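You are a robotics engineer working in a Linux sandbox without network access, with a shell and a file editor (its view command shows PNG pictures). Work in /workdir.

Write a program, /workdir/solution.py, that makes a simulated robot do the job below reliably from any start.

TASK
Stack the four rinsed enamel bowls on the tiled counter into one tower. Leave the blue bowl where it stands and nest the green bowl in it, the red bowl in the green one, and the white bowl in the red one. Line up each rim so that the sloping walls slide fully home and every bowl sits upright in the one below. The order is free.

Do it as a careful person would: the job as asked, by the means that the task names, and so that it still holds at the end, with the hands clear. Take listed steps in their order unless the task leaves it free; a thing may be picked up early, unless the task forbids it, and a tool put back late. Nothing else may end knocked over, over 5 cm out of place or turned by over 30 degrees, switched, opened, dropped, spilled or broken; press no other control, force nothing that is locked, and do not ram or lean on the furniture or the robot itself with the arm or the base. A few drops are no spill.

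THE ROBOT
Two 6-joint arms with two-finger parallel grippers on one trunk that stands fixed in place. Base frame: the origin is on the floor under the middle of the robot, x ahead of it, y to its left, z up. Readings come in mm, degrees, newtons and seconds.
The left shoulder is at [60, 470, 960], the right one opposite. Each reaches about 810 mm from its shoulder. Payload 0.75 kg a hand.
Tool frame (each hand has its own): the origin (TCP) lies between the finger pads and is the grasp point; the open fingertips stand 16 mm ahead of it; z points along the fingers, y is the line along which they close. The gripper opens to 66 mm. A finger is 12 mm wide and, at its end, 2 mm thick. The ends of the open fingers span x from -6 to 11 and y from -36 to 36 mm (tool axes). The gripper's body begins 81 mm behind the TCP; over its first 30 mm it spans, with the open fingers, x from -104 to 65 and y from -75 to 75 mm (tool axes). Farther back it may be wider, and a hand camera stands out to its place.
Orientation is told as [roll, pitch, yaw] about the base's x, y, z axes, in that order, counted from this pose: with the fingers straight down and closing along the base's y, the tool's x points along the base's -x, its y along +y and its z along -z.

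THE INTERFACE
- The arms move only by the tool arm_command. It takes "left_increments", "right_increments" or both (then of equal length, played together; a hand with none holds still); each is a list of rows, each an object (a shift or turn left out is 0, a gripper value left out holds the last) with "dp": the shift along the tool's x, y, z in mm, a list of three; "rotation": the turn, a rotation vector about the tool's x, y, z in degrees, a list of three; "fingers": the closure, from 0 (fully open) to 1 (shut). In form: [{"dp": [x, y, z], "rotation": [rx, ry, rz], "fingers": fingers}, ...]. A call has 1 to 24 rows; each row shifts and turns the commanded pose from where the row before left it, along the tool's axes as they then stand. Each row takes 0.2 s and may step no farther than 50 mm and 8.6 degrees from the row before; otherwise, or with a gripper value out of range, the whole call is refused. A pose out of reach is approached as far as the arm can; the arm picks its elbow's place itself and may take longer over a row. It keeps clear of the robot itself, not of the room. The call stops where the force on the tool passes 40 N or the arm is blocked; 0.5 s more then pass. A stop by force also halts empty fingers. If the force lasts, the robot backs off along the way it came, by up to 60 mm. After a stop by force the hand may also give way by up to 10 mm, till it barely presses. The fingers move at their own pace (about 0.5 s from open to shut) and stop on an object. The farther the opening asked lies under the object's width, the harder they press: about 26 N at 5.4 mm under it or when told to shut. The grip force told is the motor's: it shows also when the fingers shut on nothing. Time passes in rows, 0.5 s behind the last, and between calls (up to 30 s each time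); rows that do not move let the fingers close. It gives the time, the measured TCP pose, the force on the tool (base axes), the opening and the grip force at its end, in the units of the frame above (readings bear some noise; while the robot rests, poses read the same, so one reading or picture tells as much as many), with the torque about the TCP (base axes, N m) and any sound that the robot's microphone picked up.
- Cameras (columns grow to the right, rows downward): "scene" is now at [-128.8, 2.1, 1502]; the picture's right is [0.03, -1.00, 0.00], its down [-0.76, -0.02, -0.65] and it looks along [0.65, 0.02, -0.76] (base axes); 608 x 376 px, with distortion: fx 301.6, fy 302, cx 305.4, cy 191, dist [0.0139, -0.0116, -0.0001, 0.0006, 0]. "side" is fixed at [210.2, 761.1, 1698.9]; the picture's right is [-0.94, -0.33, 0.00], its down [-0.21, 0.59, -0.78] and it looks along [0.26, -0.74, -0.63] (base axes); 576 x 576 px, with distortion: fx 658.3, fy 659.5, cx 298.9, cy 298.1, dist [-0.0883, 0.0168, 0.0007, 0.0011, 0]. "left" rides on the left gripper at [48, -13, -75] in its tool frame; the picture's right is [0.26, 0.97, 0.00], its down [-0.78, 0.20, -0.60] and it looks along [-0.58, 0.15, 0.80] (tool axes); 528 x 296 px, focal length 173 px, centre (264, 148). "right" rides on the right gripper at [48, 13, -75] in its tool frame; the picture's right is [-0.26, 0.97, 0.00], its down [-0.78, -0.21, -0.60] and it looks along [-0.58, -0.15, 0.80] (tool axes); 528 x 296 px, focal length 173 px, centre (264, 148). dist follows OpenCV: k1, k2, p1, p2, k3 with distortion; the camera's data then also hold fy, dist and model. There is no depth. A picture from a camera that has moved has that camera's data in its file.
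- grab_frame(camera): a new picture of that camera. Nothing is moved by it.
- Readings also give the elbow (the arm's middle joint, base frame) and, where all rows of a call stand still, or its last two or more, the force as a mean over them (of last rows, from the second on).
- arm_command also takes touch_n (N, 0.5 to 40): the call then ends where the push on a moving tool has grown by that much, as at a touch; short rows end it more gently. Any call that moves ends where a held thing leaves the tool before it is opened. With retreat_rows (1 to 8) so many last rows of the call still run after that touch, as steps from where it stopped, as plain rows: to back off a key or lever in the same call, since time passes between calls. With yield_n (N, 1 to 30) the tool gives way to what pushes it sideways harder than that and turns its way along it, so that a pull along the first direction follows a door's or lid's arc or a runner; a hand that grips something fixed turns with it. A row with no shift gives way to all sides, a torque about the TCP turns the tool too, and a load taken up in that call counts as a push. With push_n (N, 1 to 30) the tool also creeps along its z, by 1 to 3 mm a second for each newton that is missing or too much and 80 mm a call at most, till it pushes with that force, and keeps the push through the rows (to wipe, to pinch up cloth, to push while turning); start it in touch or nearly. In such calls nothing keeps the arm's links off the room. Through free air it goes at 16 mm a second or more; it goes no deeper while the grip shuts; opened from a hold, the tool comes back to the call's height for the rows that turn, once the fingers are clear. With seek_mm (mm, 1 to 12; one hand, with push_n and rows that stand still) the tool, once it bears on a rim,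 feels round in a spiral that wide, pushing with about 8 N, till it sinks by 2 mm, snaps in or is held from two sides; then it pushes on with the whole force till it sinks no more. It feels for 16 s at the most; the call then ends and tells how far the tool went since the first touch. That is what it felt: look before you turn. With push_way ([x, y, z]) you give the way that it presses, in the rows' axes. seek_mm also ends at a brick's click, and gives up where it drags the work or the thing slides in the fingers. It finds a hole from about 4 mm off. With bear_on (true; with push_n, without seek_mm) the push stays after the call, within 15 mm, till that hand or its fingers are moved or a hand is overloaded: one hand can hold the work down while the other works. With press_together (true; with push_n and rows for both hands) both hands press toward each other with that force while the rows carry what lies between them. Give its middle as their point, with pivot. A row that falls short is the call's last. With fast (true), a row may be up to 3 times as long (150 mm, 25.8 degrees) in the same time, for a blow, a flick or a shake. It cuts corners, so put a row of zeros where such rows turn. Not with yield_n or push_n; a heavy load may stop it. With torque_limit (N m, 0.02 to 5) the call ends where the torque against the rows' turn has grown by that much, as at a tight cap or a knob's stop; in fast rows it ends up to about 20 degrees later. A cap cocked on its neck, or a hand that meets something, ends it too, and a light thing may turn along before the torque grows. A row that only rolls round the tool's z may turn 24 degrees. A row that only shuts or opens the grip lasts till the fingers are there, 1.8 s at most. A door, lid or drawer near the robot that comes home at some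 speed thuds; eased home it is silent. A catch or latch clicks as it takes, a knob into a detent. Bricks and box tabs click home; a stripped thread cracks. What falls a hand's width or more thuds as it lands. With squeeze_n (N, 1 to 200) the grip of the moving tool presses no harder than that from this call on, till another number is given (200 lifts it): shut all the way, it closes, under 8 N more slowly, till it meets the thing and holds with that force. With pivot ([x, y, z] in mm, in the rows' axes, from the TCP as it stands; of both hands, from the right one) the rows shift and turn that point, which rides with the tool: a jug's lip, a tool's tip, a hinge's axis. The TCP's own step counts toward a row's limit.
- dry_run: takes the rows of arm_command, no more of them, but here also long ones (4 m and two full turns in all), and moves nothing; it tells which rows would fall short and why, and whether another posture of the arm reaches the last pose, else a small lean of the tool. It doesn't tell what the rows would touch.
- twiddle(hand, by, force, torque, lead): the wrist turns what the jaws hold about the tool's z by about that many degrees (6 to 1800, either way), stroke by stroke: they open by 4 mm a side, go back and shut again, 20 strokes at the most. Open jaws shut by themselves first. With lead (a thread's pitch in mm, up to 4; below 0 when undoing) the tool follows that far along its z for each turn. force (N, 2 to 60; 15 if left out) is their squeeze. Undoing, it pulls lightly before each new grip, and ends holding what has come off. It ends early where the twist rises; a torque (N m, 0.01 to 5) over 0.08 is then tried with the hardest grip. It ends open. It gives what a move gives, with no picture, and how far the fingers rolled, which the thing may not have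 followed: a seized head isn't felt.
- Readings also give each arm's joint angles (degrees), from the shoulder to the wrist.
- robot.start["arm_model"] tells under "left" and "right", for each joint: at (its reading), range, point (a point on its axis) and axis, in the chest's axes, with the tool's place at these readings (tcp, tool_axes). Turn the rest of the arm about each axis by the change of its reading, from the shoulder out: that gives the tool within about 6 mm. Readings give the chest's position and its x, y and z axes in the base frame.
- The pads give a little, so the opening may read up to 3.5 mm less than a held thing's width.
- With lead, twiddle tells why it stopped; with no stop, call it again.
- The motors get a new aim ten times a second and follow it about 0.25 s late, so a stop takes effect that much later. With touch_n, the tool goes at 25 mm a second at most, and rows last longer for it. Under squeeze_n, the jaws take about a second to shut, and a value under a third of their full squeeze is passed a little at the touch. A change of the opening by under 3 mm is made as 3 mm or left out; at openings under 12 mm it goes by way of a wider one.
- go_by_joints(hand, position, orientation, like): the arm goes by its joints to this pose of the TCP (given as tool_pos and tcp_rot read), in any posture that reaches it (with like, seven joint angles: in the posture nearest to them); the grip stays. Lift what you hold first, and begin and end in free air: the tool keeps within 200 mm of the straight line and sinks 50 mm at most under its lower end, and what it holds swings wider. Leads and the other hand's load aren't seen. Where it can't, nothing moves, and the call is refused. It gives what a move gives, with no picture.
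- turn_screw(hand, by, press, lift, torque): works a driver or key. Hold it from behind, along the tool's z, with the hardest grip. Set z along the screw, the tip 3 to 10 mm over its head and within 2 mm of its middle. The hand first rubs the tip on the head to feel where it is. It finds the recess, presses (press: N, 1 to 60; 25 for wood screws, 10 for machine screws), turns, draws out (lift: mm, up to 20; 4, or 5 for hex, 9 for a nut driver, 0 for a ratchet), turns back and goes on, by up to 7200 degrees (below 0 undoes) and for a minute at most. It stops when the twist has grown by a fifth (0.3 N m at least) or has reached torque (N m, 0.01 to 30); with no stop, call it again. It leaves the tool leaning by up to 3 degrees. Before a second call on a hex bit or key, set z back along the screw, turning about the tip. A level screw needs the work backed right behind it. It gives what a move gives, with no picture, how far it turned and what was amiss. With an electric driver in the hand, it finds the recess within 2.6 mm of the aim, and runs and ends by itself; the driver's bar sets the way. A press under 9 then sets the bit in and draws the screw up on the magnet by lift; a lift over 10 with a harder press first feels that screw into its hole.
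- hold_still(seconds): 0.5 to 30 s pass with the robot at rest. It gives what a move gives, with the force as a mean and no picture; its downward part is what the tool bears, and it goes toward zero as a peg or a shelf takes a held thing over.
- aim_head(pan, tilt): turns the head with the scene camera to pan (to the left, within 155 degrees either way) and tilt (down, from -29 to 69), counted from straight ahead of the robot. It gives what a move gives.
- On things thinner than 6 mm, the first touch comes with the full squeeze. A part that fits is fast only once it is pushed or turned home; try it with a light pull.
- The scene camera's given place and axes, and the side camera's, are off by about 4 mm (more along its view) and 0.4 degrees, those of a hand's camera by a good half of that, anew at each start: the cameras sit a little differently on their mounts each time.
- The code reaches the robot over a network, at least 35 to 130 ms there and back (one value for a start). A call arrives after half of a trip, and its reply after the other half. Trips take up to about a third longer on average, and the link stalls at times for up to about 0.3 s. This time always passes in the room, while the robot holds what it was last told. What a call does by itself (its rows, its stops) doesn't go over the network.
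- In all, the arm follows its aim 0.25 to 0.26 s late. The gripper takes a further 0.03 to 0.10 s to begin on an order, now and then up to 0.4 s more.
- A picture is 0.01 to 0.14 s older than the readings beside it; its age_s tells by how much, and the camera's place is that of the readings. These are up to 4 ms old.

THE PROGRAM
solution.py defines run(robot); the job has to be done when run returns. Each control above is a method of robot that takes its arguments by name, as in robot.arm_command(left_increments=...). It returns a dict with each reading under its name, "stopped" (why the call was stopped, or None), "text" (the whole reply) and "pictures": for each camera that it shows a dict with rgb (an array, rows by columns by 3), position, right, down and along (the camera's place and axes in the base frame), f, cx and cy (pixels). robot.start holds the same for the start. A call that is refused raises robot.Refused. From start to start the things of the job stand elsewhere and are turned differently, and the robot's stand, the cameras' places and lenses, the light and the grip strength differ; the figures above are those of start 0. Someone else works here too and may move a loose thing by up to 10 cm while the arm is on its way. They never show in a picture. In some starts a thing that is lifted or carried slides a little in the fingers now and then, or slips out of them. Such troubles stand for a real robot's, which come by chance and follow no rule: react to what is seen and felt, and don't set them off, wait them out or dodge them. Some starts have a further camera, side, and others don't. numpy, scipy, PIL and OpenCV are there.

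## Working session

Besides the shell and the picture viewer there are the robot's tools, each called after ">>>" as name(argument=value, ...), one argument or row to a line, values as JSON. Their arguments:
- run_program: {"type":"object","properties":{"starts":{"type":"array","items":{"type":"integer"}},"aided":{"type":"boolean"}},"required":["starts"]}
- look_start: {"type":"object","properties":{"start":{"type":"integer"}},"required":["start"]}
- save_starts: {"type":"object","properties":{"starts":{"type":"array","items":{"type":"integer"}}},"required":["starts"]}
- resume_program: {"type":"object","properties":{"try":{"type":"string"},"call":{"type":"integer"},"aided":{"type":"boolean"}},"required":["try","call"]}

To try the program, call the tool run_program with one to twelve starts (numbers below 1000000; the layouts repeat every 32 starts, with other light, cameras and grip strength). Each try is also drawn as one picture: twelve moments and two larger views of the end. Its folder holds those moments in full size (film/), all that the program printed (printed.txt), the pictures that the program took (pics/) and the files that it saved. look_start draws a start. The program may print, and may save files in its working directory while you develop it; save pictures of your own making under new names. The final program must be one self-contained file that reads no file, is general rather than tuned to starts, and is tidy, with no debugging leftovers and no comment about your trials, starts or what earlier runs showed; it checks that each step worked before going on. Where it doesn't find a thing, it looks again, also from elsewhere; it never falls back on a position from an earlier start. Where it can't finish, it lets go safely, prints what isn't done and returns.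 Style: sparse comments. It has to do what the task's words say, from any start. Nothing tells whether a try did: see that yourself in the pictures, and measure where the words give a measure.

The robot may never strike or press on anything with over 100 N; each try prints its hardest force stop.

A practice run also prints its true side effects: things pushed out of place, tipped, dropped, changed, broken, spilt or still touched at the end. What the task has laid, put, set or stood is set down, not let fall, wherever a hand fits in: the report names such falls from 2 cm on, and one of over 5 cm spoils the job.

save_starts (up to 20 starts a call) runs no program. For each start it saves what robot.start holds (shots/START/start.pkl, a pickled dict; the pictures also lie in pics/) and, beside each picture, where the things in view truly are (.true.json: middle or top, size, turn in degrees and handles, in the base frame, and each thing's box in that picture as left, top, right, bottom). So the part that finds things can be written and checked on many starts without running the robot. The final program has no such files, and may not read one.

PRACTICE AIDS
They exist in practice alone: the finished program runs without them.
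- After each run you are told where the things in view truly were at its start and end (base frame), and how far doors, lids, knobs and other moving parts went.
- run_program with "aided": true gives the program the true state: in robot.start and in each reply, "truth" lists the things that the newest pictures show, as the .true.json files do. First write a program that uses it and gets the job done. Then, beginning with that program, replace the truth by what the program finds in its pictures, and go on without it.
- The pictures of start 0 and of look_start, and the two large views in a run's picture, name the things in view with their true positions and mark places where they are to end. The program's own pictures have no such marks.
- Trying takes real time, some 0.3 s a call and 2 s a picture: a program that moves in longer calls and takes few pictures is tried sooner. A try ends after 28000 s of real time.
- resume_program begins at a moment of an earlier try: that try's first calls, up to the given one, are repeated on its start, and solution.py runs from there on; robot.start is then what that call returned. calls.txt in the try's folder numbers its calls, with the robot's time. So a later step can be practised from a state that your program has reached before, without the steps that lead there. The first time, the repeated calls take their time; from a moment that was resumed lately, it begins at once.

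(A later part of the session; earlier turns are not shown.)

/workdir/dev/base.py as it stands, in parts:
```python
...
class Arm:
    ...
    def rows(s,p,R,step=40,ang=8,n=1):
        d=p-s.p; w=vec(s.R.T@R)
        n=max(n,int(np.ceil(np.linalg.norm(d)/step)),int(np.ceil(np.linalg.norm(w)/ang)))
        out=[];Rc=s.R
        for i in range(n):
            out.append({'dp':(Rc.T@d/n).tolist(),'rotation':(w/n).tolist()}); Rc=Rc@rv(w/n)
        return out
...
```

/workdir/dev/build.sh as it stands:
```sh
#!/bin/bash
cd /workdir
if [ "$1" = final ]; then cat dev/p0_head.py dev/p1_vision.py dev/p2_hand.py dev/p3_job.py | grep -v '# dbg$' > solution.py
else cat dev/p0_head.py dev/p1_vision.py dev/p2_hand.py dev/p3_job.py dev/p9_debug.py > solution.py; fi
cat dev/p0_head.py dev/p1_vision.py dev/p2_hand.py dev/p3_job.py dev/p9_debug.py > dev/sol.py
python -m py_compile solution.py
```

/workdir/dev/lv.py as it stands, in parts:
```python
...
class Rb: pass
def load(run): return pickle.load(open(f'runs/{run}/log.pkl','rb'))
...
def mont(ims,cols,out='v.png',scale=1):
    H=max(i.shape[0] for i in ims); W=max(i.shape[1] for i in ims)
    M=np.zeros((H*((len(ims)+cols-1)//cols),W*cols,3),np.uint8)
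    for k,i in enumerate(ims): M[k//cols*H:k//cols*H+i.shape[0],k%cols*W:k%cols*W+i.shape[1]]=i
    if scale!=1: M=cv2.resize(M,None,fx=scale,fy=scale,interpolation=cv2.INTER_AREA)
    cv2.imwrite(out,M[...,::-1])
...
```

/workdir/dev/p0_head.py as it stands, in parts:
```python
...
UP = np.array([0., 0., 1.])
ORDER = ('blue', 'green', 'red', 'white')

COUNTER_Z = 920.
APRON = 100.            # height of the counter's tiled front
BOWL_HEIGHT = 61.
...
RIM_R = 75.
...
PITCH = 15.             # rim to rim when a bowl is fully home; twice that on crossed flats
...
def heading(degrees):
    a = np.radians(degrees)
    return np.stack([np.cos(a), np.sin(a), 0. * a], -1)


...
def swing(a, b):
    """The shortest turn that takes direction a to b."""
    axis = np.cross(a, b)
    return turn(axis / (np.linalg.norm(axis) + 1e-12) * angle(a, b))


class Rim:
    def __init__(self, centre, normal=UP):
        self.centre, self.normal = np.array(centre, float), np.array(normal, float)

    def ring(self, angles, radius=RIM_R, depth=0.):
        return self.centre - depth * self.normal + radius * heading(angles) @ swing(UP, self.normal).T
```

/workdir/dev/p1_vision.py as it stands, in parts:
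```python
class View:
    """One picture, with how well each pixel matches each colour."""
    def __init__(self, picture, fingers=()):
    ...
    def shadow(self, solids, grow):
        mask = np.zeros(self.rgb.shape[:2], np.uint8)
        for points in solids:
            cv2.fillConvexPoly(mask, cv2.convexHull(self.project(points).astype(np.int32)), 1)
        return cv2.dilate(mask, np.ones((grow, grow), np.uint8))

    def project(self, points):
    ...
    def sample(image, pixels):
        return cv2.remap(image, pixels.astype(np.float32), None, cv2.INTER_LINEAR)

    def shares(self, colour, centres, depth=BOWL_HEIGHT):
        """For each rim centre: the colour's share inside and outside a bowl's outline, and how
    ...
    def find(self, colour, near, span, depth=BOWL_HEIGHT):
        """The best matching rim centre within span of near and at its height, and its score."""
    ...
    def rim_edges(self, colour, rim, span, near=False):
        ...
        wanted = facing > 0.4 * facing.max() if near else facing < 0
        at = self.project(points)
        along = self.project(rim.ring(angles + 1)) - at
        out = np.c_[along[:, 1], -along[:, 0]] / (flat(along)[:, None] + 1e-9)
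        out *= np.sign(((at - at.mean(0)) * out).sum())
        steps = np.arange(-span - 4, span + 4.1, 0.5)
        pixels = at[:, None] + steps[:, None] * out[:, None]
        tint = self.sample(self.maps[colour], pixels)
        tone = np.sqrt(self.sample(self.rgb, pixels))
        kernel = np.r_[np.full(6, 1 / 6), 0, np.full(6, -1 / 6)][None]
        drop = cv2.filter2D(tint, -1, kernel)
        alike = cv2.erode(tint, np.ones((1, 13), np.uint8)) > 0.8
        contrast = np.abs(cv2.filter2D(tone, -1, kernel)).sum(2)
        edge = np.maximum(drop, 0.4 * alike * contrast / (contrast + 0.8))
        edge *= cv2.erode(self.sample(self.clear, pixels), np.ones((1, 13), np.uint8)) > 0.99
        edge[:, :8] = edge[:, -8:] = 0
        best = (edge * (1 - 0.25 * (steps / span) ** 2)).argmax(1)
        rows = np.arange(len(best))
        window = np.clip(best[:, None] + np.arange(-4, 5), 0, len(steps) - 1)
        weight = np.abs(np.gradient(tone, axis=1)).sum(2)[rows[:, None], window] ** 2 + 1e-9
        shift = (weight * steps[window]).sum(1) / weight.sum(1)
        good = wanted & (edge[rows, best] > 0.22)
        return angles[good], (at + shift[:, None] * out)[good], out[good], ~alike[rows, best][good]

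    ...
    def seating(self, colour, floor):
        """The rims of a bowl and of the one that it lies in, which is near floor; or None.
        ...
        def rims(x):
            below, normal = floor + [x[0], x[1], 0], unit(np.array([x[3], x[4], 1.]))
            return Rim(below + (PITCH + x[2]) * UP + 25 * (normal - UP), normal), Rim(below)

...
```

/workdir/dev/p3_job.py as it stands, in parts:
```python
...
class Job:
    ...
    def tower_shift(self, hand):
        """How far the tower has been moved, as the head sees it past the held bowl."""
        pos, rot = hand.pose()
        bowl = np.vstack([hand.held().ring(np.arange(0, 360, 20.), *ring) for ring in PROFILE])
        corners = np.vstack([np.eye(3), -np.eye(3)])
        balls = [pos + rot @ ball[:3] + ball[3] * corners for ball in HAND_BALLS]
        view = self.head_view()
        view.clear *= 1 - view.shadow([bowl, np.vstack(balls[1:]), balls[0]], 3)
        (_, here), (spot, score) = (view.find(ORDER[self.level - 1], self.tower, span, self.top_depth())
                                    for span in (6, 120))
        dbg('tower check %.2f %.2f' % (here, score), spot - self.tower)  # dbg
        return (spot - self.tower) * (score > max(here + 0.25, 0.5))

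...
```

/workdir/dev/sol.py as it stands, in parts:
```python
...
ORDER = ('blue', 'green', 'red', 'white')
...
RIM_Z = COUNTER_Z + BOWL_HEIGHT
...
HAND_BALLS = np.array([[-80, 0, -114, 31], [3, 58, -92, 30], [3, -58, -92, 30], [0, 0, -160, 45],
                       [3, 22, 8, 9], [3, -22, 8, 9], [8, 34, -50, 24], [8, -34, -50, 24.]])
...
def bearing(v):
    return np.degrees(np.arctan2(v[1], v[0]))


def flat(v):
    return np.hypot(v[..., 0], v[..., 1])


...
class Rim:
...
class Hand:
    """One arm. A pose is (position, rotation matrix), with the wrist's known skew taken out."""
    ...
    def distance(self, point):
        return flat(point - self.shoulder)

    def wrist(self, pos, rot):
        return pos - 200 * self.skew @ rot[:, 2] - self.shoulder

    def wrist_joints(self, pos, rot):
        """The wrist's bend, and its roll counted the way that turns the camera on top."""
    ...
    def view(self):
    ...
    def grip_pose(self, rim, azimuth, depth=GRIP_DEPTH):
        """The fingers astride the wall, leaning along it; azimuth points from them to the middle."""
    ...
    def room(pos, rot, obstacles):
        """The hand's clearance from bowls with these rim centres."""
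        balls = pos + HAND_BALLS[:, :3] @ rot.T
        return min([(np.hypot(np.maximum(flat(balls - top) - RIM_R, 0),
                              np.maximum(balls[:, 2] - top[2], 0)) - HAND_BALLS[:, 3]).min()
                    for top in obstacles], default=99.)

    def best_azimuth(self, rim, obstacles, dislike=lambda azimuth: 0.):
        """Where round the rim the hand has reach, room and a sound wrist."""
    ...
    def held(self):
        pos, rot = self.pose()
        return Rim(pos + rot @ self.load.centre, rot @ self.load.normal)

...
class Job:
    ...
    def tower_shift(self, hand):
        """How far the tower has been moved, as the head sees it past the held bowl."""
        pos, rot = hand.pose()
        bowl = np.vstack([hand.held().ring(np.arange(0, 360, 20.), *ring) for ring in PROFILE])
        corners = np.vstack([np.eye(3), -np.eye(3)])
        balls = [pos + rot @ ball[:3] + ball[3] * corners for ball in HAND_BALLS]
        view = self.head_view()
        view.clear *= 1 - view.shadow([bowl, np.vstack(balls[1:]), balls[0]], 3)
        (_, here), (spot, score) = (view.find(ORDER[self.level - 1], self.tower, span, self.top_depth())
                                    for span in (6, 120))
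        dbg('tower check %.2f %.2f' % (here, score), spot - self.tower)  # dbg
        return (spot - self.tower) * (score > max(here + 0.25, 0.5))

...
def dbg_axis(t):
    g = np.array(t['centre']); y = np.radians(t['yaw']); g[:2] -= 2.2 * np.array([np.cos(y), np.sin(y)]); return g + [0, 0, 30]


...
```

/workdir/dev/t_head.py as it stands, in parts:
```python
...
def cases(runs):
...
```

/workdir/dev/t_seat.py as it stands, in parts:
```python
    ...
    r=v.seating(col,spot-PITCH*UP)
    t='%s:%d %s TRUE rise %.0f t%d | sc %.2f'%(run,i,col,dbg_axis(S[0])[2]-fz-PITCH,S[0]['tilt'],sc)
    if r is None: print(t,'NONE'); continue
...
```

View /workdir/v.png

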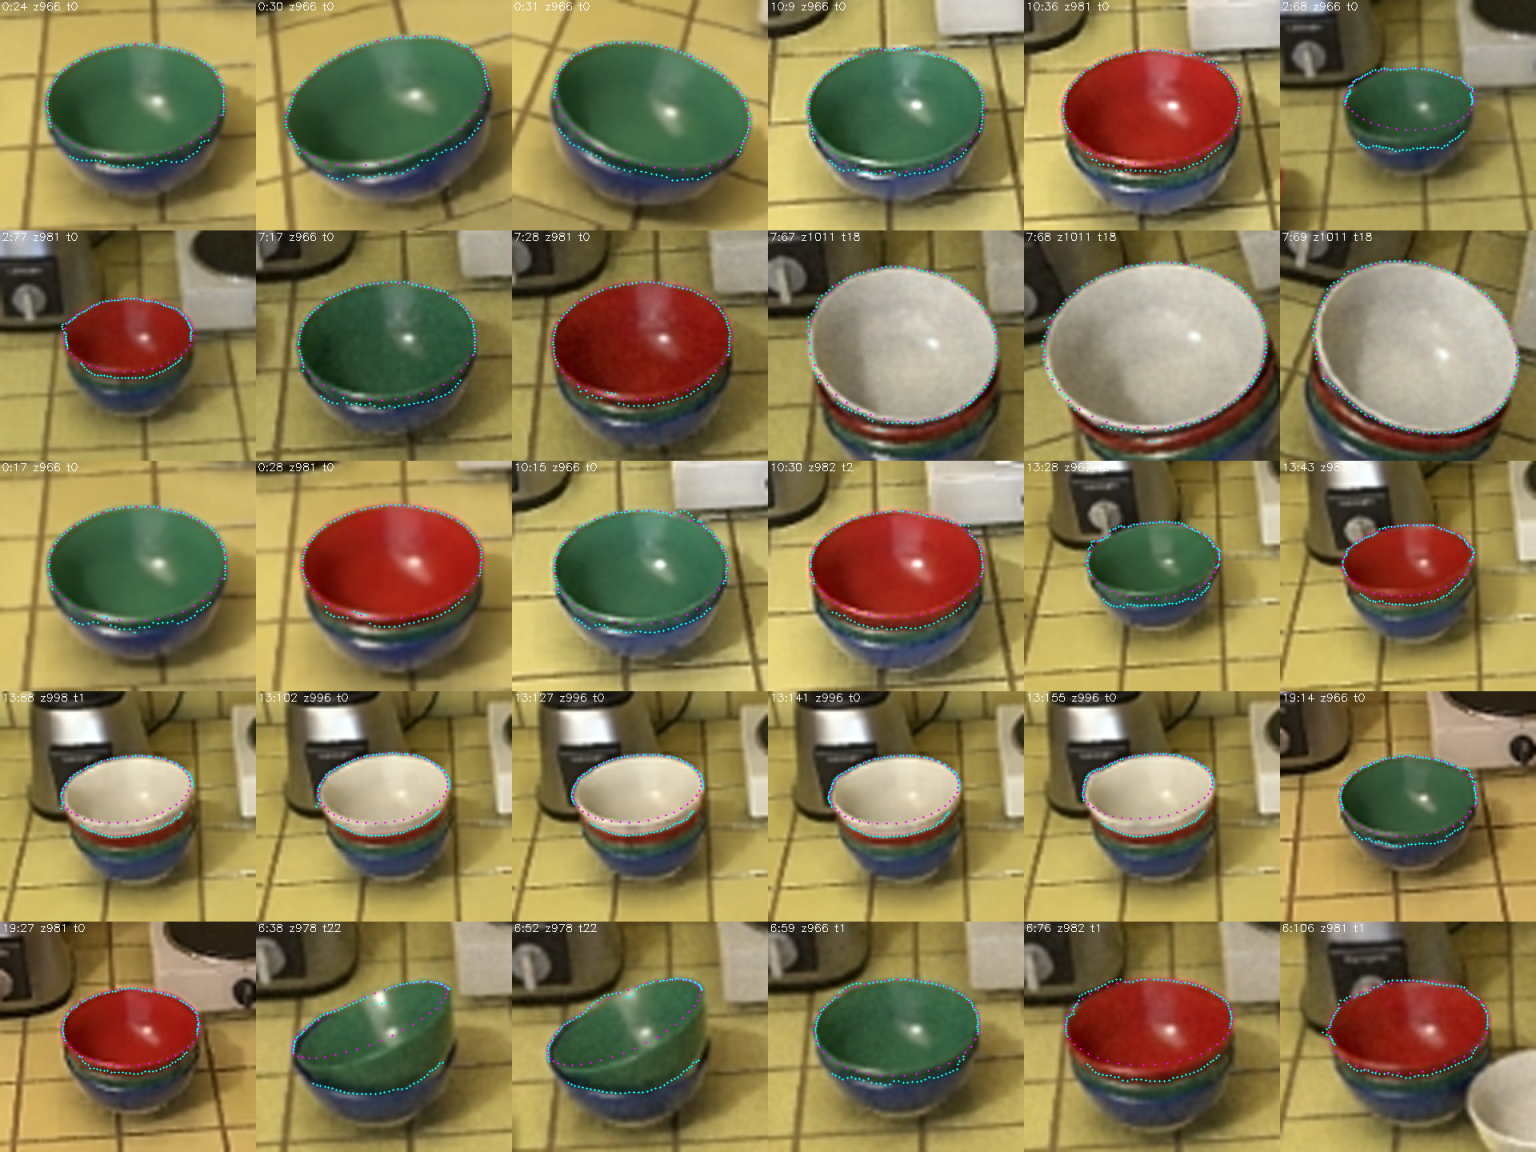

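```bash
cd /workdir && cat dev/t_reg.py && python - <<'EOF'
s=open('dev/p1_vision.py').read()
s=s.replace('''        tone = np.sqrt(self.sample(self.rgb, pixels))
''','''        rgb = self.sample(self.rgb, pixels)
        tone = np.sqrt(rgb)
''')
s=s.replace('''        weight = np.abs(np.gradient(tone, axis=1)).sum(2)[rows[:, None], window] ** 2 + 1e-9
''','''        sure = ~alike[rows, best]
        slope = np.where(sure[:, None] & MODE, np.maximum(-np.gradient(rgb @ HUE[colour], axis=1), 0),
                         np.abs(np.gradient(tone, axis=1)).sum(2))
        weight = slope[rows[:, None], window] ** 2 + 1e-9
''')
s=s.replace("out[good], ~alike[rows, best][good]","out[good], sure[good]")
open('dev/p1_vision.py','w').write(s)
s=open('dev/p0_head.py').read()
s=s.replace('''ORDER = ('blue', 'green', 'red', 'white')
''','''ORDER = ('blue', 'green', 'red', 'white')
HUE = {'blue': (-1, 0, 1), 'green': (-1, 1, 0), 'red': (1, -1, 0), 'white': (0, 0, 1)}   # weights of r, g, b
MODE = True
''')
open('dev/p0_head.py','w').write(s)
EOF
dev/build.sh; python dev/t_seat.py 009 011
```

```text
import sys,glob,time; sys.path.insert(0,'dev')
from lv import *
import sol
from multiprocessing import Pool
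def one(run):
    L=load(run); out=[]
    for i,e in enumerate(L):
        if 'guess' not in e: continue
        v,h=view_of(e); g=Rim(*e['guess']); c=e['colour']
        r=v.measure(c,g,e.get('span',60))
        sol.TRUTH['t']=e['truth']
        if r is None: out.append((run,i,c,None,None,None,None)); continue
        t=dbg_near(r.centre)
        out.append((run,i,c,r.centre-dbg_axis(t) if t else np.zeros(3),r.support,float(v.shares(c,r.centre[None])[0][0]),np.zeros(3) if e['rim'] is None else r.centre-e['rim'][0]))
    return out
runs=[p.split('/')[1] for a in sys.argv[1:] for p in sorted(glob.glob(f'runs/{a}*/log.pkl'))]
with Pool(2) as P:
    for out in P.map(one,runs):
        good=[o for o in out if o[3] is not None]
        print(out[0][0],len(out),'none:',[(o[1],o[2]) for o in out if o[3] is None])
        print('   low match',[(o[1],o[2],round(o[5],2)) for o in sorted(good,key=lambda o:o[5])[:5]],'\n   low sup',[(o[1],o[2],round(o[4])) for o in sorted(good,key=lambda o:o[4])[:5]])
        print('   far',[(o[1],o[2],o[3]) for o in good if np.linalg.norm(o[3])>15][:8],' changed',[(o[1],o[6]) for o in good if np.linalg.norm(o[6])>2][:8])
009_start0:24 green TRUE rise 0 t0 | sc 0.99 rise -4.6 n [-1.7  0.8] far -2.3 n 108 rms 0.32 [12.5 -3.3]
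009_start0:30 green TRUE rise 0 t0 | sc 1.00 rise -3.3 n [-0.5  0.9] far -2.7 n 109 rms 0.24 [12.2 -2.6]
009_start0:31 green TRUE rise 0 t0 | sc 1.00 rise -4.1 n [-1.7  0.4] far -1.9 n 110 rms 0.26 [11.8 -4.6]
009_start10:9 green TRUE rise 0 t0 | sc 0.99 rise -4.4 n [-2.   0.6] far -1.9 n 108 rms 0.32 [7.2 3.4]
009_start10:36 red TRUE rise 0 t0 | sc 0.98 rise -5.8 n [-0.1  0.7] far -5.6 n 109 rms 0.22 [12.1  3.5]
009_start2:68 green TRUE rise 0 t0 | sc 0.97 rise -3.1 n [-0.3 -1.2] far -2.7 n 109 rms 0.29 [9.1 4.4]
009_start2:77 red TRUE rise 0 t0 | sc 0.97 rise -6.0 n [-0.3 -1. ] far -5.4 n 108 rms 0.15 [14.2  4.2]
009_start7:17 green TRUE rise 0 t0 | sc 0.99 rise -4.4 n [-1.4  1.2] far -2.6 n 107 rms 0.33 [4.  0.2]
009_start7:28 red TRUE rise 0 t0 | sc 0.97 rise -5.8 n [-1.5  0.4] far -3.8 n 107 rms 0.41 [8.4 1.2]
009_start7:67 white TRUE rise 15 t18 | sc 0.60 rise 12.9 n [-17.5  -7.5] far 36.4 n 106 rms 0.77 [9.9 6.5]
009_start7:68 white TRUE rise 15 t18 | sc 0.61 rise 12.3 n [-17.   -7.4] far 35.5 n 106 rms 0.80 [9.3 7. ]
009_start7:69 white TRUE rise 15 t18 | sc 0.61 rise 12.9 n [-18.1  -6.9] far 36.6 n 100 rms 0.85 [11.7  5.1]
011_start0:17 green TRUE rise 0 t0 | sc 0.98 rise -5.2 n [-2.   0.4] far -2.7 n 108 rms 0.56 [13.3 -3.1]
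011_start0:28 red TRUE rise 0 t0 | sc 0.97 rise -6.1 n [-1.1  0.1] far -4.7 n 106 rms 0.68 [16.7 -2.7]
011_start10:15 green TRUE rise 0 t0 | sc 1.00 rise -4.1 n [-1.8  0.4] far -1.7 n 110 rms 0.22 [7.3 2.8]
011_start10:30 red TRUE rise 1 t2 | sc 1.00 rise -4.5 n [ 1.3 -0. ] far -6.1 n 108 rms 0.22 [11.3  3.7]
011_start13:28 green TRUE rise 1 t2 | sc 0.94 rise -2.2 n [-2.7 -0.1] far 1.4 n 109 rms 0.24 [17.3  5.7]
011_start13:43 red TRUE rise 2 t3 | sc 0.96 rise -2.8 n [0.7 0.9] far -3.9 n 104 rms 0.29 [22.8  5.5]
011_start13:88 white TRUE rise 2 t1 | sc 0.95 rise -1.1 n [0.1 1.8] far -1.5 n 106 rms 0.32 [25.5  6.9]
011_start13:102 white TRUE rise 0 t0 | sc 0.92 rise -0.7 n [-1.3  0.6] far 0.9 n 106 rms 0.31 [20.9  6.3]
011_start13:127 white TRUE rise 0 t0 | sc 0.93 rise -1.0 n [-0.3  1.1] far -0.8 n 108 rms 0.22 [22.2  6.7]
011_start13:141 white TRUE rise 0 t0 | sc 0.94 rise -0.1 n [-0.2  0.9] far 0.0 n 105 rms 0.31 [20.5  7.1]
011_start13:155 white TRUE rise 0 t0 | sc 0.93 rise 1.3 n [1.4 0.4] far -0.6 n 107 rms 0.30 [21.1  7.1]
011_start19:14 green TRUE rise 0 t0 | sc 0.99 rise -4.8 n [-1.8  1. ] far -2.4 n 109 rms 0.24 [7.5 2.1]
011_start19:27 red TRUE rise 0 t0 | sc 0.97 rise -6.7 n [0.1 0.4] far -6.7 n 107 rms 0.24 [14.   2.6]
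011_start6:38 green TRUE rise 12 t22 | sc 0.60 rise 6.4 n [12.1 18.1] far -10.6 n 85 rms 1.12 [13.7  8.2]
011_start6:52 green TRUE rise 12 t22 | sc 0.62 rise 6.1 n [ 9.3 19.8] far -7.7 n 89 rms 1.06 [14.   8.7]
011_start6:59 green TRUE rise 0 t1 | sc 0.99 rise -3.9 n [-1.6  1.1] far -1.8 n 104 rms 0.40 [7.7 3.9]
011_start6:76 red TRUE rise 1 t1 | sc 0.98 rise -5.2 n [-1.3  0.9] far -3.6 n 108 rms 0.26 [14.2  3.6]
011_start6:106 red TRUE rise 0 t1 | sc 0.95 rise -4.6 n [-1.6  0. ] far -2.5 n 108 rms 0.25 [14.4  5.1]
011_start7:15 green TRUE rise 0 t0 | sc 0.98 rise -5.1 n [-2.3  1. ] far -2.2 n 108 rms 0.41 [4.9 0.3]
011_start7:28 red TRUE rise 1 t1 | sc 0.99 rise -5.0 n [0.6 0.3] far -5.8 n 110 rms 0.25 [7.6 1.2]
```

```bash
cd /workdir && time python dev/t_reg.py 011 | cut -c1-330
```

```text
011_start0 28 none: []
   low match [(32, 'white', 0.55), (31, 'white', 0.66), (34, 'white', 0.72), (27, 'red', 0.73), (35, 'white', 0.74)] 
   low sup [(26, 'red', 40), (20, 'red', 41), (21, 'red', 47), (23, 'red', 48), (24, 'red', 48)]
   far [(21, 'red', array([ 7. , 10.8,  9.1])), (26, 'red', array([ 7.2,  5.8, 13.3]))]  changed [(2, array([-0.9,  1.6,  1. ])), (26, array([ 1.7, -0.5,  1.6])), (38, array([0.1, 0. , 2.3]))]
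011_start10 34 none: []
   low match [(32, 'white', 0.69), (35, 'white', 0.71), (33, 'white', 0.72), (29, 'red', 0.73), (34, 'white', 0.75)] 
   low sup [(9, 'green', 46), (41, 'white', 51), (26, 'red', 51), (20, 'red', 51), (22, 'red', 53)]
   far []  changed []
011_start13 151 none: []
   low match [(48, 'white', 0.37), (44, 'white', 0.61), (45, 'white', 0.63), (61, 'white', 0.65), (57, 'white', 0.66)] 
   low sup [(136, 'white', 49), (132, 'white', 50), (50, 'white', 50), (130, 'white', 52), (158, 'white', 52)]
   far [(2, 'green', array([  6.9, -12.8,  12.2])), (3, 'green', array([  9.8, -10.1,  10.4])), (5, 'green', array([  7.9, -10.4,   9.7])), (45, 'white', array([  0.3, -15. ,  10. ])), (46, 'white', array([  5. , -10.6,  12.2])), (47, 'white', array([  4.9, -14. ,  11.5])), (48, 'white', array([  8.8, -14.4,  12.2])), (114, 'whi
011_start19 31 none: []
   low match [(29, 'white', 0.69), (33, 'white', 0.69), (30, 'white', 0.75), (35, 'white', 0.78), (8, 'green', 0.78)] 
   low sup [(12, 'green', 49), (25, 'red', 54), (38, 'white', 57), (10, 'green', 59), (35, 'white', 60)]
   far []  changed [(39, array([-0.5, -0.7,  2.9]))]
011_start6 168 none: [(92, 'white'), (176, 'white')]
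   low match [(78, 'white', 0.7), (80, 'white', 0.73), (79, 'white', 0.77), (39, 'green', 0.77), (53, 'green', 0.78)] 
   low sup [(24, 'green', 24), (185, 'white', 37), (187, 'white', 39), (189, 'white', 41), (95, 'white', 41)]
   far [(1, 'green', array([ -3. ,   3.3, -18.5])), (24, 'green', array([ -4.8, -37.5, -14.5])), (27, 'green', array([12.6,  8.5, -0.7])), (28, 'green', array([12.9,  8. ,  2.1])), (29, 'green', array([12.7,  9.3,  0.9])), (32, 'green', array([12.5,  8.8,  0.4])), (33, 'green', array([12.6,  9.8,  1. ])), (34, 'green', array([12
011_start7 34 none: []
   low match [(33, 'white', 0.64), (36, 'white', 0.65), (38, 'white', 0.66), (35, 'white', 0.67), (31, 'white', 0.68)] 
   low sup [(18, 'red', 46), (36, 'white', 47), (20, 'red', 48), (38, 'white', 48), (26, 'red', 50)]
   far []  changed [(39, array([ 1.1,  4. , -2.9]))]
real	0m39.940s
user	1m14.610s
sys	0m0.560s
```

```bash
cd /workdir && sed -i '/^MODE = True/d' dev/p0_head.py && sed -i 's/sure\[:, None\] & MODE/sure[:, None]/' dev/p1_vision.py && dev/build.sh && ls shots | tr '\n' ' ' && python - <<'EOF'
import json,glob,numpy as np
for s in range(24):
    f=glob.glob(f'shots/{s}/pics/*scene*.true.json')
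    if not f: continue
    T=json.load(open(f[0])); T=T if isinstance(T,list) else T.get('things',T)
    B=sorted([t for t in T if 'bowl' in t['name'] and 'centre' in t],key=lambda t:-t['centre'][1])
    print(s,' '.join('(%4.0f,%4.0f L%3.0f R%3.0f)'%(t['centre'][0],t['centre'][1],np.hypot(t['centre'][0]-60,t['centre'][1]-470),np.hypot(t['centre'][0]-60,t['centre'][1]+470)) for t in B))
EOF
```

```text
0 1 10 11 12 13 14 15 16 17 18 19 2 20 21 22 23 3 4 5 6 7 8 9 0 ( 559, 261 L541 R885) ( 505,  10 L640 R655) ( 559,-184 L823 R575) ( 591,-481 L1089 R531)
1 ( 519, 234 L516 R840) ( 596, -34 L736 R691) ( 504,-210 L812 R515) ( 525,-457 L1037 R465)
2 ( 508, 230 L508 R831) ( 619,  25 L714 R747) ( 543,-241 L860 R535) ( 529,-478 L1058 R469)
3 ( 520, 289 L494 R888) ( 560,  -1 L687 R686) ( 449,-212 L785 R467) ( 459,-448 L1001 R400)
4 ( 589, 256 L571 R898) ( 532,  -2 L668 R665) ( 499,-215 L814 R508) ( 541,-481 L1066 R481)
5 ( 674, 258 L650 R952) ( 606,  28 L702 R739) ( 523,-218 L829 R527) ( 543,-451 L1040 R483)
6 ( 556, 216 L557 R847) ( 663,-192 L895 R664) ( 575,-403 L1014 R519)
7 ( 545, 240 L537 R860) ( 486,  17 L622 R647) ( 404,-203 L756 R435) ( 510,-506 L1075 R451)
8 ( 559, 233 L552 R862) ( 593,-211 L865 R593) ( 631,-451 L1084 R571)
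9 ( 461, 225 L470 R802) ( 560, -42 L716 R658) ( 454,-244 L815 R454) ( 512,-478 L1050 R452)
10 ( 504, 229 L505 R828) ( 461,  -7 L623 R613) ( 512,-227 L831 R513) ( 515,-443 L1020 R456)
11 ( 556, 228 L552 R856) ( 497,  15 L631 R653) ( 625,-197 L874 R627) ( 618,-405 L1038 R562)
12 ( 620, 299 L586 R951) ( 559,   5 L682 R689) ( 569,-189 L833 R581) ( 605,-444 L1064 R546)
13 ( 604, 331 L561 R968) ( 633,  85 L690 R798) ( 516,-195 L806 R533) ( 541,-495 L1078 R482)
14 ( 525, 270 L506 R874) ( 469,  75 L569 R681) ( 450,-223 L795 R462) ( 394,-406 L938 R340)
15 ( 423, 326 L391 R875) ( 530,  53 L628 R703) ( 438,-226 L792 R450) ( 439,-449 L994 R380)
16 ( 457, 321 L424 R885) ( 584,-212 L860 R584) ( 486,-433 L998 R428)
17 ( 604, 309 L567 R950) ( 641,  74 L703 R796) ( 522,-200 L814 R535) ( 540,-433 L1023 R481)
18 ( 564, 262 L545 R889) ( 572,  47 L664 R728) ( 504,-209 L811 R515) ( 646,-466 L1104 R586)
19 ( 589, 273 L564 R912) ( 598,-203 L862 R601) ( 534,-502 L1081 R475)
20 ( 460, 291 L438 R860) ( 521,  38 L632 R686) ( 507,-316 L904 R473) ( 513,-516 L1085 R455)
21 ( 405, 255 L407 R803) ( 511,  42 L622 R682) ( 415,-186 L746 R455) ( 491,-493 L1055 R432)
22 ( 584, 343 L539 R967) ( 581,-191 L842 R591) ( 653,-404 L1056 R597)
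23 ( 566, 233 L559 R866) ( 579,  16 L690 R711) ( 601,-206 L866 R602) ( 504,-478 L1047 R444)
```

```bash
cd /workdir && cat > dev/t_lean.py <<'EOF'
import sys; sys.path.insert(0,'dev')
from lv import *
r=Rb(); r.start=pickle.load(open('shots/0/start.pkl','rb'))
h=Hand(r,'left')
for name,c,obs in (('tower6',[635,24,996],[[556,216,981]]),('relay',[531,-105,981],[[635,24,981],[556,216,981]]),('red',[556,216,981],[[635,24,981]])):
    c=np.array(c,float); obs=[np.array(o,float) for o in obs]
    for lean in (44,48,52,56,60,64):
        h.lean=lean; az=h.best_azimuth(Rim(c),obs); pos,rot=h.grip_pose(Rim(c),az)
        balls=pos+HAND_BALLS[:,:3]@rot.T
        corner=pos+rot@[-104,0,-81]
        print(name,'dist %.0f'%h.distance(c),lean,'az-facing %.0f'%(az-bearing(c-h.shoulder)),'d %.0f'%np.linalg.norm(h.wrist(pos,rot)),'bend %.0f roll %.0f'%h.wrist_joints(pos,rot),'room %.0f'%h.room(pos,rot,obs),'housing',balls[0],'corner z %.0f'%corner[2])
EOF
python dev/t_lean.py; ls runs/011_start6 runs/011_start6/film | head -40
```

```text
tower6 dist 728 44 az-facing 63 d 582 bend 47 roll 146 room 22 housing [ 507.4  119.5 1022. ] corner z 983
tower6 dist 728 48 az-facing 68 d 574 bend 39 roll 152 room 23 housing [ 500.3  111.2 1012. ] corner z 973
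tower6 dist 728 52 az-facing 71 d 565 bend 32 roll 154 room 22 housing [ 497.   106.8 1001.9] corner z 964
tower6 dist 728 56 az-facing 73 d 556 bend 25 roll 154 room 22 housing [495.5 104.1 991.6] corner z 954
tower6 dist 728 60 az-facing 75 d 547 bend 18 roll 155 room 25 housing [494.6 100.8 981.4] corner z 945
tower6 dist 728 64 az-facing 75 d 538 bend 11 roll 141 room 23 housing [496.7 101.9 971.1] corner z 936
relay dist 743 44 az-facing 53 d 591 bend 52 roll 130 room 79 housing [ 450.6   32.5 1007. ] corner z 968
relay dist 743 48 az-facing 56 d 581 bend 44 roll 129 room 76 housing [445.5  30.8 997. ] corner z 958
relay dist 743 52 az-facing 58 d 571 bend 38 roll 125 room 72 housing [443.   29.7 986.9] corner z 949
relay dist 743 56 az-facing 55 d 564 bend 36 roll 111 room 63 housing [452.4  35.3 976.6] corner z 939
relay dist 743 60 az-facing 48 d 563 bend 42 roll 94 room 50 housing [472.5  44.  966.4] corner z 930
relay dist 743 64 az-facing 46 d 561 bend 44 roll 85 room 41 housing [480.   45.3 956.1] corner z 921
red dist 557 44 az-facing 46 d 418 bend 35 roll 96 room 128 housing [ 439.7  324.9 1007. ] corner z 968
red dist 557 48 az-facing 46 d 409 bend 34 roll 85 room 129 housing [441.1 328.  997. ] corner z 958
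red dist 557 52 az-facing 46 d 401 bend 35 roll 75 room 129 housing [442.7 330.3 986.9] corner z 949
red dist 557 56 az-facing 46 d 393 bend 37 roll 65 room 130 housing [444.7 332.  976.6] corner z 939
red dist 557 60 az-facing 46 d 387 bend 39 roll 57 room 130 housing [446.8 333.  966.4] corner z 930
red dist 557 64 az-facing 46 d 382 bend 42 roll 49 room 131 housing [449.2 333.4 956.1] corner z 921
runs/011_start6:
calls.txt
film
film.png
log.pkl
notes.txt
pics
printed.txt
solution.py

runs/011_start6/film:
00_0s.png
01_43s.png
02_83s.png
03_128s.png
04_191s.png
05_278s.png
06_360s.png
07_440s.png
08_531s.png
09_627s.png
10_725s.png
11_811s.png
```

```bash
cd /workdir && python - <<'EOF'
s=open('dev/p1_vision.py').read()
s=s.replace("return Rim(below + (PITCH + x[2]) * UP + 25 * (normal - UP), normal), Rim(below)","return Rim(below + (PITCH + x[2]) * UP + LEV * (normal - UP), normal), Rim(below, radius=RAD)")
open('dev/p1_vision.py','w').write(s)
s=open('dev/p0_head.py').read()
s=s.replace('''    def __init__(self, centre, normal=UP):
        self.centre, self.normal = np.array(centre, float), np.array(normal, float)

    def ring(self, angles, radius=RIM_R, depth=0.):
        return self.centre - depth * self.normal + radius * heading(angles) @ swing(UP, self.normal).T
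''','''    def __init__(self, centre, normal=UP, radius=RIM_R):
        self.centre, self.normal, self.radius = np.array(centre, float), np.array(normal, float), radius

    def ring(self, angles):
        return self.centre + self.radius * heading(angles) @ swing(UP, self.normal).T

    def section(self, radius, depth):
        return Rim(self.centre - depth * self.normal, self.normal, radius)
''')
s+="\nimport os; LEV=float(os.environ.get('LEV',0)); RAD=float(os.environ.get('RAD',71))\n"
open('dev/p0_head.py','w').write(s)
s=open('dev/p3_job.py').read()
s=s.replace("hand.held().ring(np.arange(0, 360, 20.), *ring)","hand.held().section(*ring).ring(np.arange(0, 360, 20.))")
open('dev/p3_job.py','w').write(s)
EOF
dev/build.sh; for l in -10 0 12; do echo LEV $l; LEV=$l python dev/t_seat.py 009 011 | grep -E 't(18|22)'; done;  LEV=0 python dev/t_seat.py 009 011 | grep -v -E 't(18|22)'
```

```text
LEV -10
009_start7:67 white TRUE rise 15 t18 | sc 0.60 rise 5.6 n [-19.2  -7.5] far 31.3 n 108 rms 0.58 [7.6 2. ]
009_start7:68 white TRUE rise 15 t18 | sc 0.61 rise 5.4 n [-18.9  -7.5] far 30.9 n 110 rms 0.71 [6.7 3. ]
009_start7:69 white TRUE rise 15 t18 | sc 0.61 rise 7.0 n [-17.4  -9.5] far 29.6 n 99 rms 0.63 [10.3 -1.7]
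011_start6:38 green TRUE rise 12 t22 | sc 0.60 rise 11.1 n [10.8 18. ] far -4.4 n 93 rms 0.64 [10.7 18.1]
011_start6:52 green TRUE rise 12 t22 | sc 0.62 rise 9.6 n [ 8.6 19.4] far -3.6 n 95 rms 0.51 [12.7 19.4]
LEV 0
009_start7:67 white TRUE rise 15 t18 | sc 0.60 rise 8.9 n [-18.4  -7.6] far 33.6 n 111 rms 0.60 [7.1 3.3]
009_start7:68 white TRUE rise 15 t18 | sc 0.61 rise 8.7 n [-17.9  -7.5] far 33.2 n 111 rms 0.64 [6.2 4.1]
009_start7:69 white TRUE rise 15 t18 | sc 0.61 rise 8.8 n [-19.   -7.2] far 33.5 n 104 rms 0.59 [8.8 1.8]
011_start6:38 green TRUE rise 12 t22 | sc 0.60 rise 10.8 n [11.2 18.1] far -5.3 n 90 rms 0.73 [10.1 15.3]
011_start6:52 green TRUE rise 12 t22 | sc 0.62 rise 9.4 n [ 8.8 19.6] far -3.9 n 94 rms 0.58 [11.8 16.4]
LEV 12
009_start7:67 white TRUE rise 15 t18 | sc 0.60 rise 12.9 n [-17.4  -7.6] far 36.2 n 107 rms 0.63 [6.2 4.7]
009_start7:68 white TRUE rise 15 t18 | sc 0.61 rise 12.3 n [-16.9  -7.5] far 35.4 n 107 rms 0.72 [5.6 5.3]
009_start7:69 white TRUE rise 15 t18 | sc 0.61 rise 12.6 n [-18.1  -7.1] far 36.1 n 101 rms 0.68 [8.1 3.5]
011_start6:38 green TRUE rise 12 t22 | sc 0.60 rise 9.8 n [11.4 18. ] far -6.4 n 90 rms 0.88 [ 9.8 11.7]
011_start6:52 green TRUE rise 12 t22 | sc 0.62 rise 9.3 n [ 8.9 19.6] far -4.1 n 91 rms 0.75 [10.3 12.4]
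009_start0:24 green TRUE rise 0 t0 | sc 0.99 rise -1.9 n [-1.8  0.8] far 0.4 n 107 rms 0.36 [ 7.8 -3.2]
009_start0:30 green TRUE rise 0 t0 | sc 1.00 rise -0.5 n [-0.7  0.7] far 0.4 n 108 rms 0.27 [ 7.6 -2.7]
009_start0:31 green TRUE rise 0 t0 | sc 1.00 rise -1.6 n [-1.8  0.4] far 0.7 n 110 rms 0.28 [ 7.3 -4.3]
009_start10:9 green TRUE rise 0 t0 | sc 0.99 rise -1.6 n [-1.7  0.7] far 0.6 n 107 rms 0.33 [2.9 3.7]
009_start10:36 red TRUE rise 0 t0 | sc 0.98 rise -2.4 n [0.  0.9] far -2.5 n 109 rms 0.16 [7.7 3.8]
009_start2:68 green TRUE rise 0 t0 | sc 0.97 rise -1.4 n [-1.1 -1.3] far 0.1 n 109 rms 0.33 [4.7 3.5]
009_start2:77 red TRUE rise 0 t0 | sc 0.97 rise -3.9 n [-0.8 -0.8] far -2.8 n 108 rms 0.15 [9.7 3.9]
009_start7:17 green TRUE rise 0 t0 | sc 0.99 rise -1.4 n [-1.3  1.1] far 0.3 n 104 rms 0.37 [-0.7  0.4]
009_start7:28 red TRUE rise 0 t0 | sc 0.97 rise -3.0 n [-1.3  0.5] far -1.3 n 106 rms 0.41 [4.1 1.2]
011_start0:17 green TRUE rise 0 t0 | sc 0.98 rise -2.9 n [-2.1  0.5] far -0.2 n 108 rms 0.59 [ 9.  -3.2]
011_start0:28 red TRUE rise 0 t0 | sc 0.97 rise -3.2 n [-0.8  0.3] far -2.2 n 105 rms 0.68 [12.3 -2.7]
011_start10:15 green TRUE rise 0 t0 | sc 1.00 rise -1.6 n [-2.   0.4] far 1.0 n 110 rms 0.24 [2.9 2.9]
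011_start10:30 red TRUE rise 1 t2 | sc 1.00 rise -1.1 n [1.2 0.1] far -2.7 n 108 rms 0.16 [6.9 3.8]
011_start13:28 green TRUE rise 1 t2 | sc 0.94 rise -0.8 n [-3.4 -0.4] far 3.7 n 109 rms 0.23 [12.5  5. ]
011_start13:43 red TRUE rise 2 t3 | sc 0.96 rise -0.7 n [0.2 0.9] far -1.1 n 108 rms 0.20 [18.4  5.4]
011_start13:88 white TRUE rise 2 t1 | sc 0.95 rise 1.1 n [-0.2  1.9] far 1.0 n 107 rms 0.24 [20.9  7.1]
011_start13:102 white TRUE rise 0 t0 | sc 0.92 rise 1.0 n [-1.7  0.8] far 3.1 n 108 rms 0.23 [16.3  6.2]
011_start13:127 white TRUE rise 0 t0 | sc 0.93 rise 1.2 n [-0.5  1.1] far 1.7 n 108 rms 0.16 [17.5  6.6]
011_start13:141 white TRUE rise 0 t0 | sc 0.94 rise 1.8 n [-0.5  1. ] far 2.4 n 108 rms 0.22 [16.1  7.1]
011_start13:155 white TRUE rise 0 t0 | sc 0.93 rise 3.7 n [1.1 0.5] far 2.2 n 107 rms 0.26 [16.6  6.8]
011_start19:14 green TRUE rise 0 t0 | sc 0.99 rise -2.9 n [-2.3  1. ] far 0.1 n 109 rms 0.22 [2.9 2.5]
011_start19:27 red TRUE rise 0 t0 | sc 0.97 rise -4.3 n [-0.1  0.7] far -4.1 n 108 rms 0.18 [9.7 2.9]
011_start6:59 green TRUE rise 0 t1 | sc 0.99 rise -2.2 n [-2.2  0.8] far 0.7 n 105 rms 0.37 [3.1 3.9]
011_start6:76 red TRUE rise 1 t1 | sc 0.98 rise -3.0 n [-1.3  1.1] far -1.3 n 108 rms 0.19 [9.7 3.9]
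011_start6:106 red TRUE rise 0 t1 | sc 0.95 rise -2.8 n [-1.9  0.1] far -0.3 n 108 rms 0.21 [9.8 4.6]
011_start7:15 green TRUE rise 0 t0 | sc 0.98 rise -2.6 n [-2.4  1. ] far 0.5 n 107 rms 0.45 [0.2 0.6]
011_start7:28 red TRUE rise 1 t1 | sc 0.99 rise -1.7 n [0.6 0.4] far -2.6 n 109 rms 0.18 [3.2 1.3]
```

```bash
cd /workdir && for r in runs/011_*; do echo $r; grep -h 'tower check' $r/notes.txt | sed -E 's/ +/ /g; s/tower check//' | tr '\n' ';' | cut -c1-700; echo; done
```

```text
runs/011_start0
 20.2  0.75 0.75 [-0.3 0.1 0. ]; 46.0  0.77 0.77 [-2.7 8.4 0. ]; 48.5  0.90 0.90 [13. 4. 0.]; 77.8  0.98 0.98 [0.2 0.3 0. ]; 82.0  0.92 0.92 [1. 0. 0.];112.0  0.98 0.98 [0. 0.5 0. ];118.4  0.97 0.97 [ 8.3 -4.3 0. ];

runs/011_start10
 22.2  0.75 0.75 [0.3 0.2 0. ]; 26.2  0.57 0.99 [22. -5. 0.]; 91.6  1.00 1.00 [0.4 0.2 0. ]; 95.6  1.00 1.00 [1.3 0.2 0. ];134.4  1.00 1.00 [0.3 0.3 0. ];140.6  1.00 1.00 [ 1.6 -0.6 0. ];

runs/011_start13
 17.6  0.70 0.70 [-1. 0. 0.]; 86.5  0.94 0.94 [ 2.6 11.2 0. ]; 88.7  0.79 0.81 [23. 10. 0.];142.6  0.94 0.94 [0. 0.5 0. ];147.1  0.98 0.98 [-4. 0. 0.];180.2  0.97 0.97 [ 0. -1. 0.];254.6  0.94 0.94 [-1. 1. 0.];257.7  1.00 1.00 [ 2. -0.5 0. ];

runs/011_start19
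 36.5  0.73 0.73 [0. 0.5 0. ]; 39.0  0.51 0.75 [32. -2. 0.]; 77.2  0.99 0.99 [0. 0. 0.]; 82.2  0.95 0.95 [4.7 2.7 0. ];121.5  0.97 0.97 [0. 0. 0.];128.0  0.94 0.94 [5. 0. 0.];

runs/011_start6
 51.6  0.73 0.73 [0. 0. 0.]; 98.5  0.63 0.63 [ 2. -1. 0.];101.1  0.25 0.41 [31. 39. 0.];305.1  0.99 0.99 [ 0. -0. 0.];309.4  0.89 0.89 [-1. 0. 0.];342.7  0.98 0.98 [-0.8 0.4 0. ];374.4  0.97 0.97 [-0.7 1.3 0. ];377.0  0.00 0.12 [ 3. 63. 0.];724.8  0.87 0.87 [4.7 2.3 0. ];727.3  0.67 0.67 [3. 4. 0.];

runs/011_start7
 40.4  0.74 0.74 [ 1.2 -0.3 0. ]; 44.7  0.75 0.96 [23. -6. 0.]; 84.3  0.98 0.98 [-0. 0. 0.]; 88.7  1.00 1.00 [ 0. -0.4 0. ];138.9  0.99 0.99 [-1. 0. 0.];145.8  1.00 1.00 [ 1.8 -0.2 0. ];
```

```bash
cd /workdir && cat > dev/t_moved.py <<'EOF'
import sys,glob; sys.path.insert(0,'dev')
from lv import *
for run in [p.split('/')[1] for a in sys.argv[1:] for p in sorted(glob.glob(f'runs/{a}*/log.pkl'))]:
    L=load(run); ref=None; out=[]
    for i,e in enumerate(L):
        if e['cam']!='scene' or abs(e['pic']['right'][0]+0.087)>0.04: continue
        st=e['state']; v=View(e['pic'])
        T=[t for t in e['truth'] if 'bowl' in t['name'] and 'centre' in t and t['centre'][2]<1000 and -60<t['centre'][1]<130]
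        if abs(st['left_tool_pos'][1])>480 and abs(st['right_tool_pos'][1])>480 and st['left_finger_gap']>10 and st['right_finger_gap']>10:
            if not T: continue
            ref=v; T0=T; top=max(T,key=lambda t:t['centre'][2]); tower=dbg_axis(top); level=int(round((tower[2]-RIM_Z)/15))+1; continue
        if ref is None: continue
        near=ref.shadow([Rim(tower,radius=180).ring(np.arange(0,360,30.))],1)>0
        def blob(view): return ((sum(view.maps[c] for c in ORDER[:level])>0.6)&near).astype(np.uint8)
        k=np.ones((3,3),np.uint8)
        a=blob(ref); new=(blob(v)&~cv2.dilate(a,k)).sum(); gone=(cv2.erode(a,k)&(v.maps['tile']>0.6)).sum()
        d=min([flat(np.array(t['centre'])-top['centre']) for t in T if t['centre'][2]<=top['centre'][2]+3] or [-1])
        out.append('%d:L%d new%.0f gone%.0f d%.0f'%(i,level,100*new/a.sum(),100*gone/a.sum(),d))
    print(run,' | '.join(out))
EOF
python dev/t_moved.py 009 011
```

```text
009_start0 
009_start10 33:L2 new1 gone2 d0
009_start2 65:L1 new3 gone0 d168 | 74:L2 new0 gone1 d0 | 101:L3 new0 gone0 d0
009_start7 25:L2 new0 gone3 d0 | 54:L3 new0 gone0 d0 | 57:L3 new0 gone0 d1 | 60:L3 new1 gone1 d1 | 63:L3 new3 gone0 d3
011_start0 22:L2 new0 gone0 d0 | 25:L2 new2 gone1 d0 | 33:L3 new0 gone0 d0 | 36:L3 new0 gone0 d0
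011_start10 24:L2 new0 gone0 d0 | 27:L2 new0 gone3 d0 | 37:L3 new0 gone0 d0 | 40:L3 new0 gone0 d0
011_start13 21:L1 new0 gone0 d167 | 23:L1 new1 gone0 d167 | 37:L2 new0 gone0 d0 | 40:L2 new0 gone1 d0 | 49:L3 new0 gone0 d0 | 66:L3 new0 gone0 d0 | 68:L3 new2 gone0 d0
011_start19 21:L2 new0 gone0 d0 | 24:L2 new0 gone1 d0 | 34:L3 new0 gone0 d0 | 37:L3 new0 gone1 d0
011_start6 70:L2 new0 gone0 d0 | 73:L2 new1 gone1 d0 | 82:L3 new0 gone0 d0 | 89:L3 new0 gone0 d0 | 91:L3 new11 gone27 d72 | 171:L3 new0 gone0 d4 | 173:L3 new1 gone5 d5
011_start7 22:L2 new0 gone0 d0 | 25:L2 new1 gone2 d0 | 37:L3 new0 gone0 d0 | 40:L3 new0 gone0 d0
```

```bash
cd /workdir && cat > dev/t_stripe.py <<'EOF'
import sys,glob; sys.path.insert(0,'dev')
from t_head import *
def guess_colour(v,S):
    c=dbg_axis(S[0])[None]
    return max(ORDER[1:],key=lambda k:v.shares(k,c,15)[0][0])
for run,i,e,S in cases([p.split('/')[1] for a in sys.argv[1:] for p in sorted(glob.glob(f'runs/{a}*/log.pkl'))]):
    v=View(e['pic']); col=guess_colour(v,S); L=ORDER.index(col); fz=RIM_Z+PITCH*(L-1)
    spot,sc=v.find(col,np.r_[dbg_axis(S[0])[:2]+[20,-20],fz+PITCH],120,PITCH)
    top,low=v.seating(col,spot-PITCH*UP)
    ang=bearing(v.eye-low.centre)+np.arange(-45,46,3.)
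    t='%s:%d %s'%(run,i,col)
    for k in range(L):
        c=ORDER[L-1-k]
        t+=' | %s '%c+' '.join('%d'%(9.9*v.sample(v.maps[c],v.project(low.section(72,d+15*k).ring(ang))[None]).mean()) for d in range(-6,28,3))
    print(t)
EOF
python dev/t_stripe.py 009 011 | awk 'NR%2==0'
```

```text
009_start0:30 green | blue 0 1 3 3 3 3 2 1 0 0 0 0
009_start10:9 green | blue 0 0 2 2 1 0 0 0 0 0 0 0
009_start2:68 green | blue 0 0 1 2 3 2 2 1 0 0 0 0
009_start7:17 green | blue 0 0 2 2 1 1 0 0 0 0 0 0
009_start7:67 white | red 0 0 0 2 5 7 7 6 2 0 0 0 | green 0 0 0 0 0 1 6 8 8 5 2 1 | blue 0 0 0 0 1 3 2 1 0 0 0 0
009_start7:69 white | red 0 0 0 3 6 7 8 7 2 0 0 0 | green 0 0 0 0 0 2 7 9 8 6 2 0 | blue 0 0 0 0 1 3 2 1 0 0 0 0
011_start0:28 red | green 0 0 0 0 2 5 7 7 4 1 0 0 | blue 0 0 0 2 3 3 3 2 1 0 0 0
011_start10:30 red | green 0 0 0 0 3 7 9 8 4 1 0 0 | blue 0 0 0 2 3 2 1 1 0 0 0 0
011_start13:43 red | green 0 0 0 0 1 6 8 8 6 3 0 0 | blue 0 0 0 1 3 4 3 3 2 1 0 0
011_start13:102 white | red 0 0 0 4 7 6 2 0 0 0 0 0 | green 0 0 0 0 4 8 9 8 5 1 0 0 | blue 0 0 0 3 5 5 4 3 2 1 0 0
011_start13:141 white | red 0 0 0 4 7 6 3 0 0 0 0 0 | green 0 0 0 0 4 8 9 8 5 1 0 0 | blue 0 0 1 3 5 5 4 3 2 1 0 0
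011_start19:14 green | blue 0 0 1 2 2 1 1 0 0 0 0 0
011_start6:38 green | blue 0 1 3 4 3 2 1 0 0 0 0 0
011_start6:59 green | blue 0 0 3 4 3 2 1 0 0 0 0 0
011_start6:106 red | green 0 0 0 0 1 7 9 9 6 2 0 0 | blue 0 0 0 3 5 5 4 2 1 0 0 0
011_start7:28 red | green 0 0 0 0 2 7 8 7 4 1 0 0 | blue 0 0 0 2 3 2 2 1 0 0 0 0
```

```bash
cd /workdir && cat > dev/t_blue.py <<'EOF'
import sys,glob; sys.path.insert(0,'dev')
from lv import *
ims=[]
for run,i in (('011_start0',17),('011_start10',15),('011_start13',102),('011_start19',14),('011_start7',0),('011_start6',0)):
    e=load(run)[i]; v=View(e['pic'])
    m=v.maps['blue']; ys,xs=np.nonzero(cv2.blur(m,(15,15))==cv2.blur(m,(15,15)).max()); y,x=ys[0],xs[0]
    sl=np.s_[y-45:y+35,x-45:x+45]
    ims.append(cv2.resize(np.hstack([np.array(e['pic']['rgb'])[sl],(np.dstack([m[sl]]*3)*255).astype(np.uint8)]),None,fx=3,fy=3,interpolation=cv2.INTER_NEAREST))
    print(run,[tuple(int(c) for c in v.rgb[y+k,x]) for k in range(-4,30,3)])
mont(ims,3)
EOF
python dev/t_blue.py
```

```text
011_start0 [(11, 19, 46), (13, 21, 47), (14, 19, 45), (28, 20, 37), (55, 23, 13), (57, 20, 6), (63, 23, 8), (65, 23, 7), (63, 30, 14), (52, 44, 33), (50, 45, 37), (41, 37, 31)]
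011_start10 [(6, 14, 39), (7, 13, 37), (6, 11, 33), (10, 10, 30), (54, 34, 31), (43, 15, 5), (48, 16, 6), (45, 19, 7), (37, 31, 21), (33, 31, 26), (37, 34, 31), (38, 38, 37)]
011_start13 [(14, 22, 48), (14, 21, 47), (12, 16, 39), (12, 12, 29), (75, 57, 55), (58, 23, 8), (57, 24, 8), (50, 37, 23), (46, 42, 31), (47, 42, 33), (48, 44, 35), (41, 38, 30)]
011_start19 [(9, 11, 28), (10, 13, 31), (11, 13, 33), (13, 11, 28), (45, 23, 24), (44, 12, 2), (49, 14, 3), (50, 22, 6), (60, 46, 25), (44, 36, 24), (13, 9, 4), (24, 18, 13)]
011_start7 [(24, 40, 86), (21, 37, 79), (27, 39, 79), (28, 41, 78), (25, 37, 74), (26, 38, 74), (26, 39, 75), (27, 38, 73), (27, 38, 68), (139, 145, 158), (62, 65, 76), (81, 77, 66)]
011_start6 [(29, 44, 90), (26, 40, 83), (30, 44, 83), (33, 46, 87), (34, 46, 86), (30, 44, 85), (28, 42, 80), (96, 100, 122), (61, 61, 73), (69, 65, 60), (100, 92, 55), (104, 91, 53)]
```

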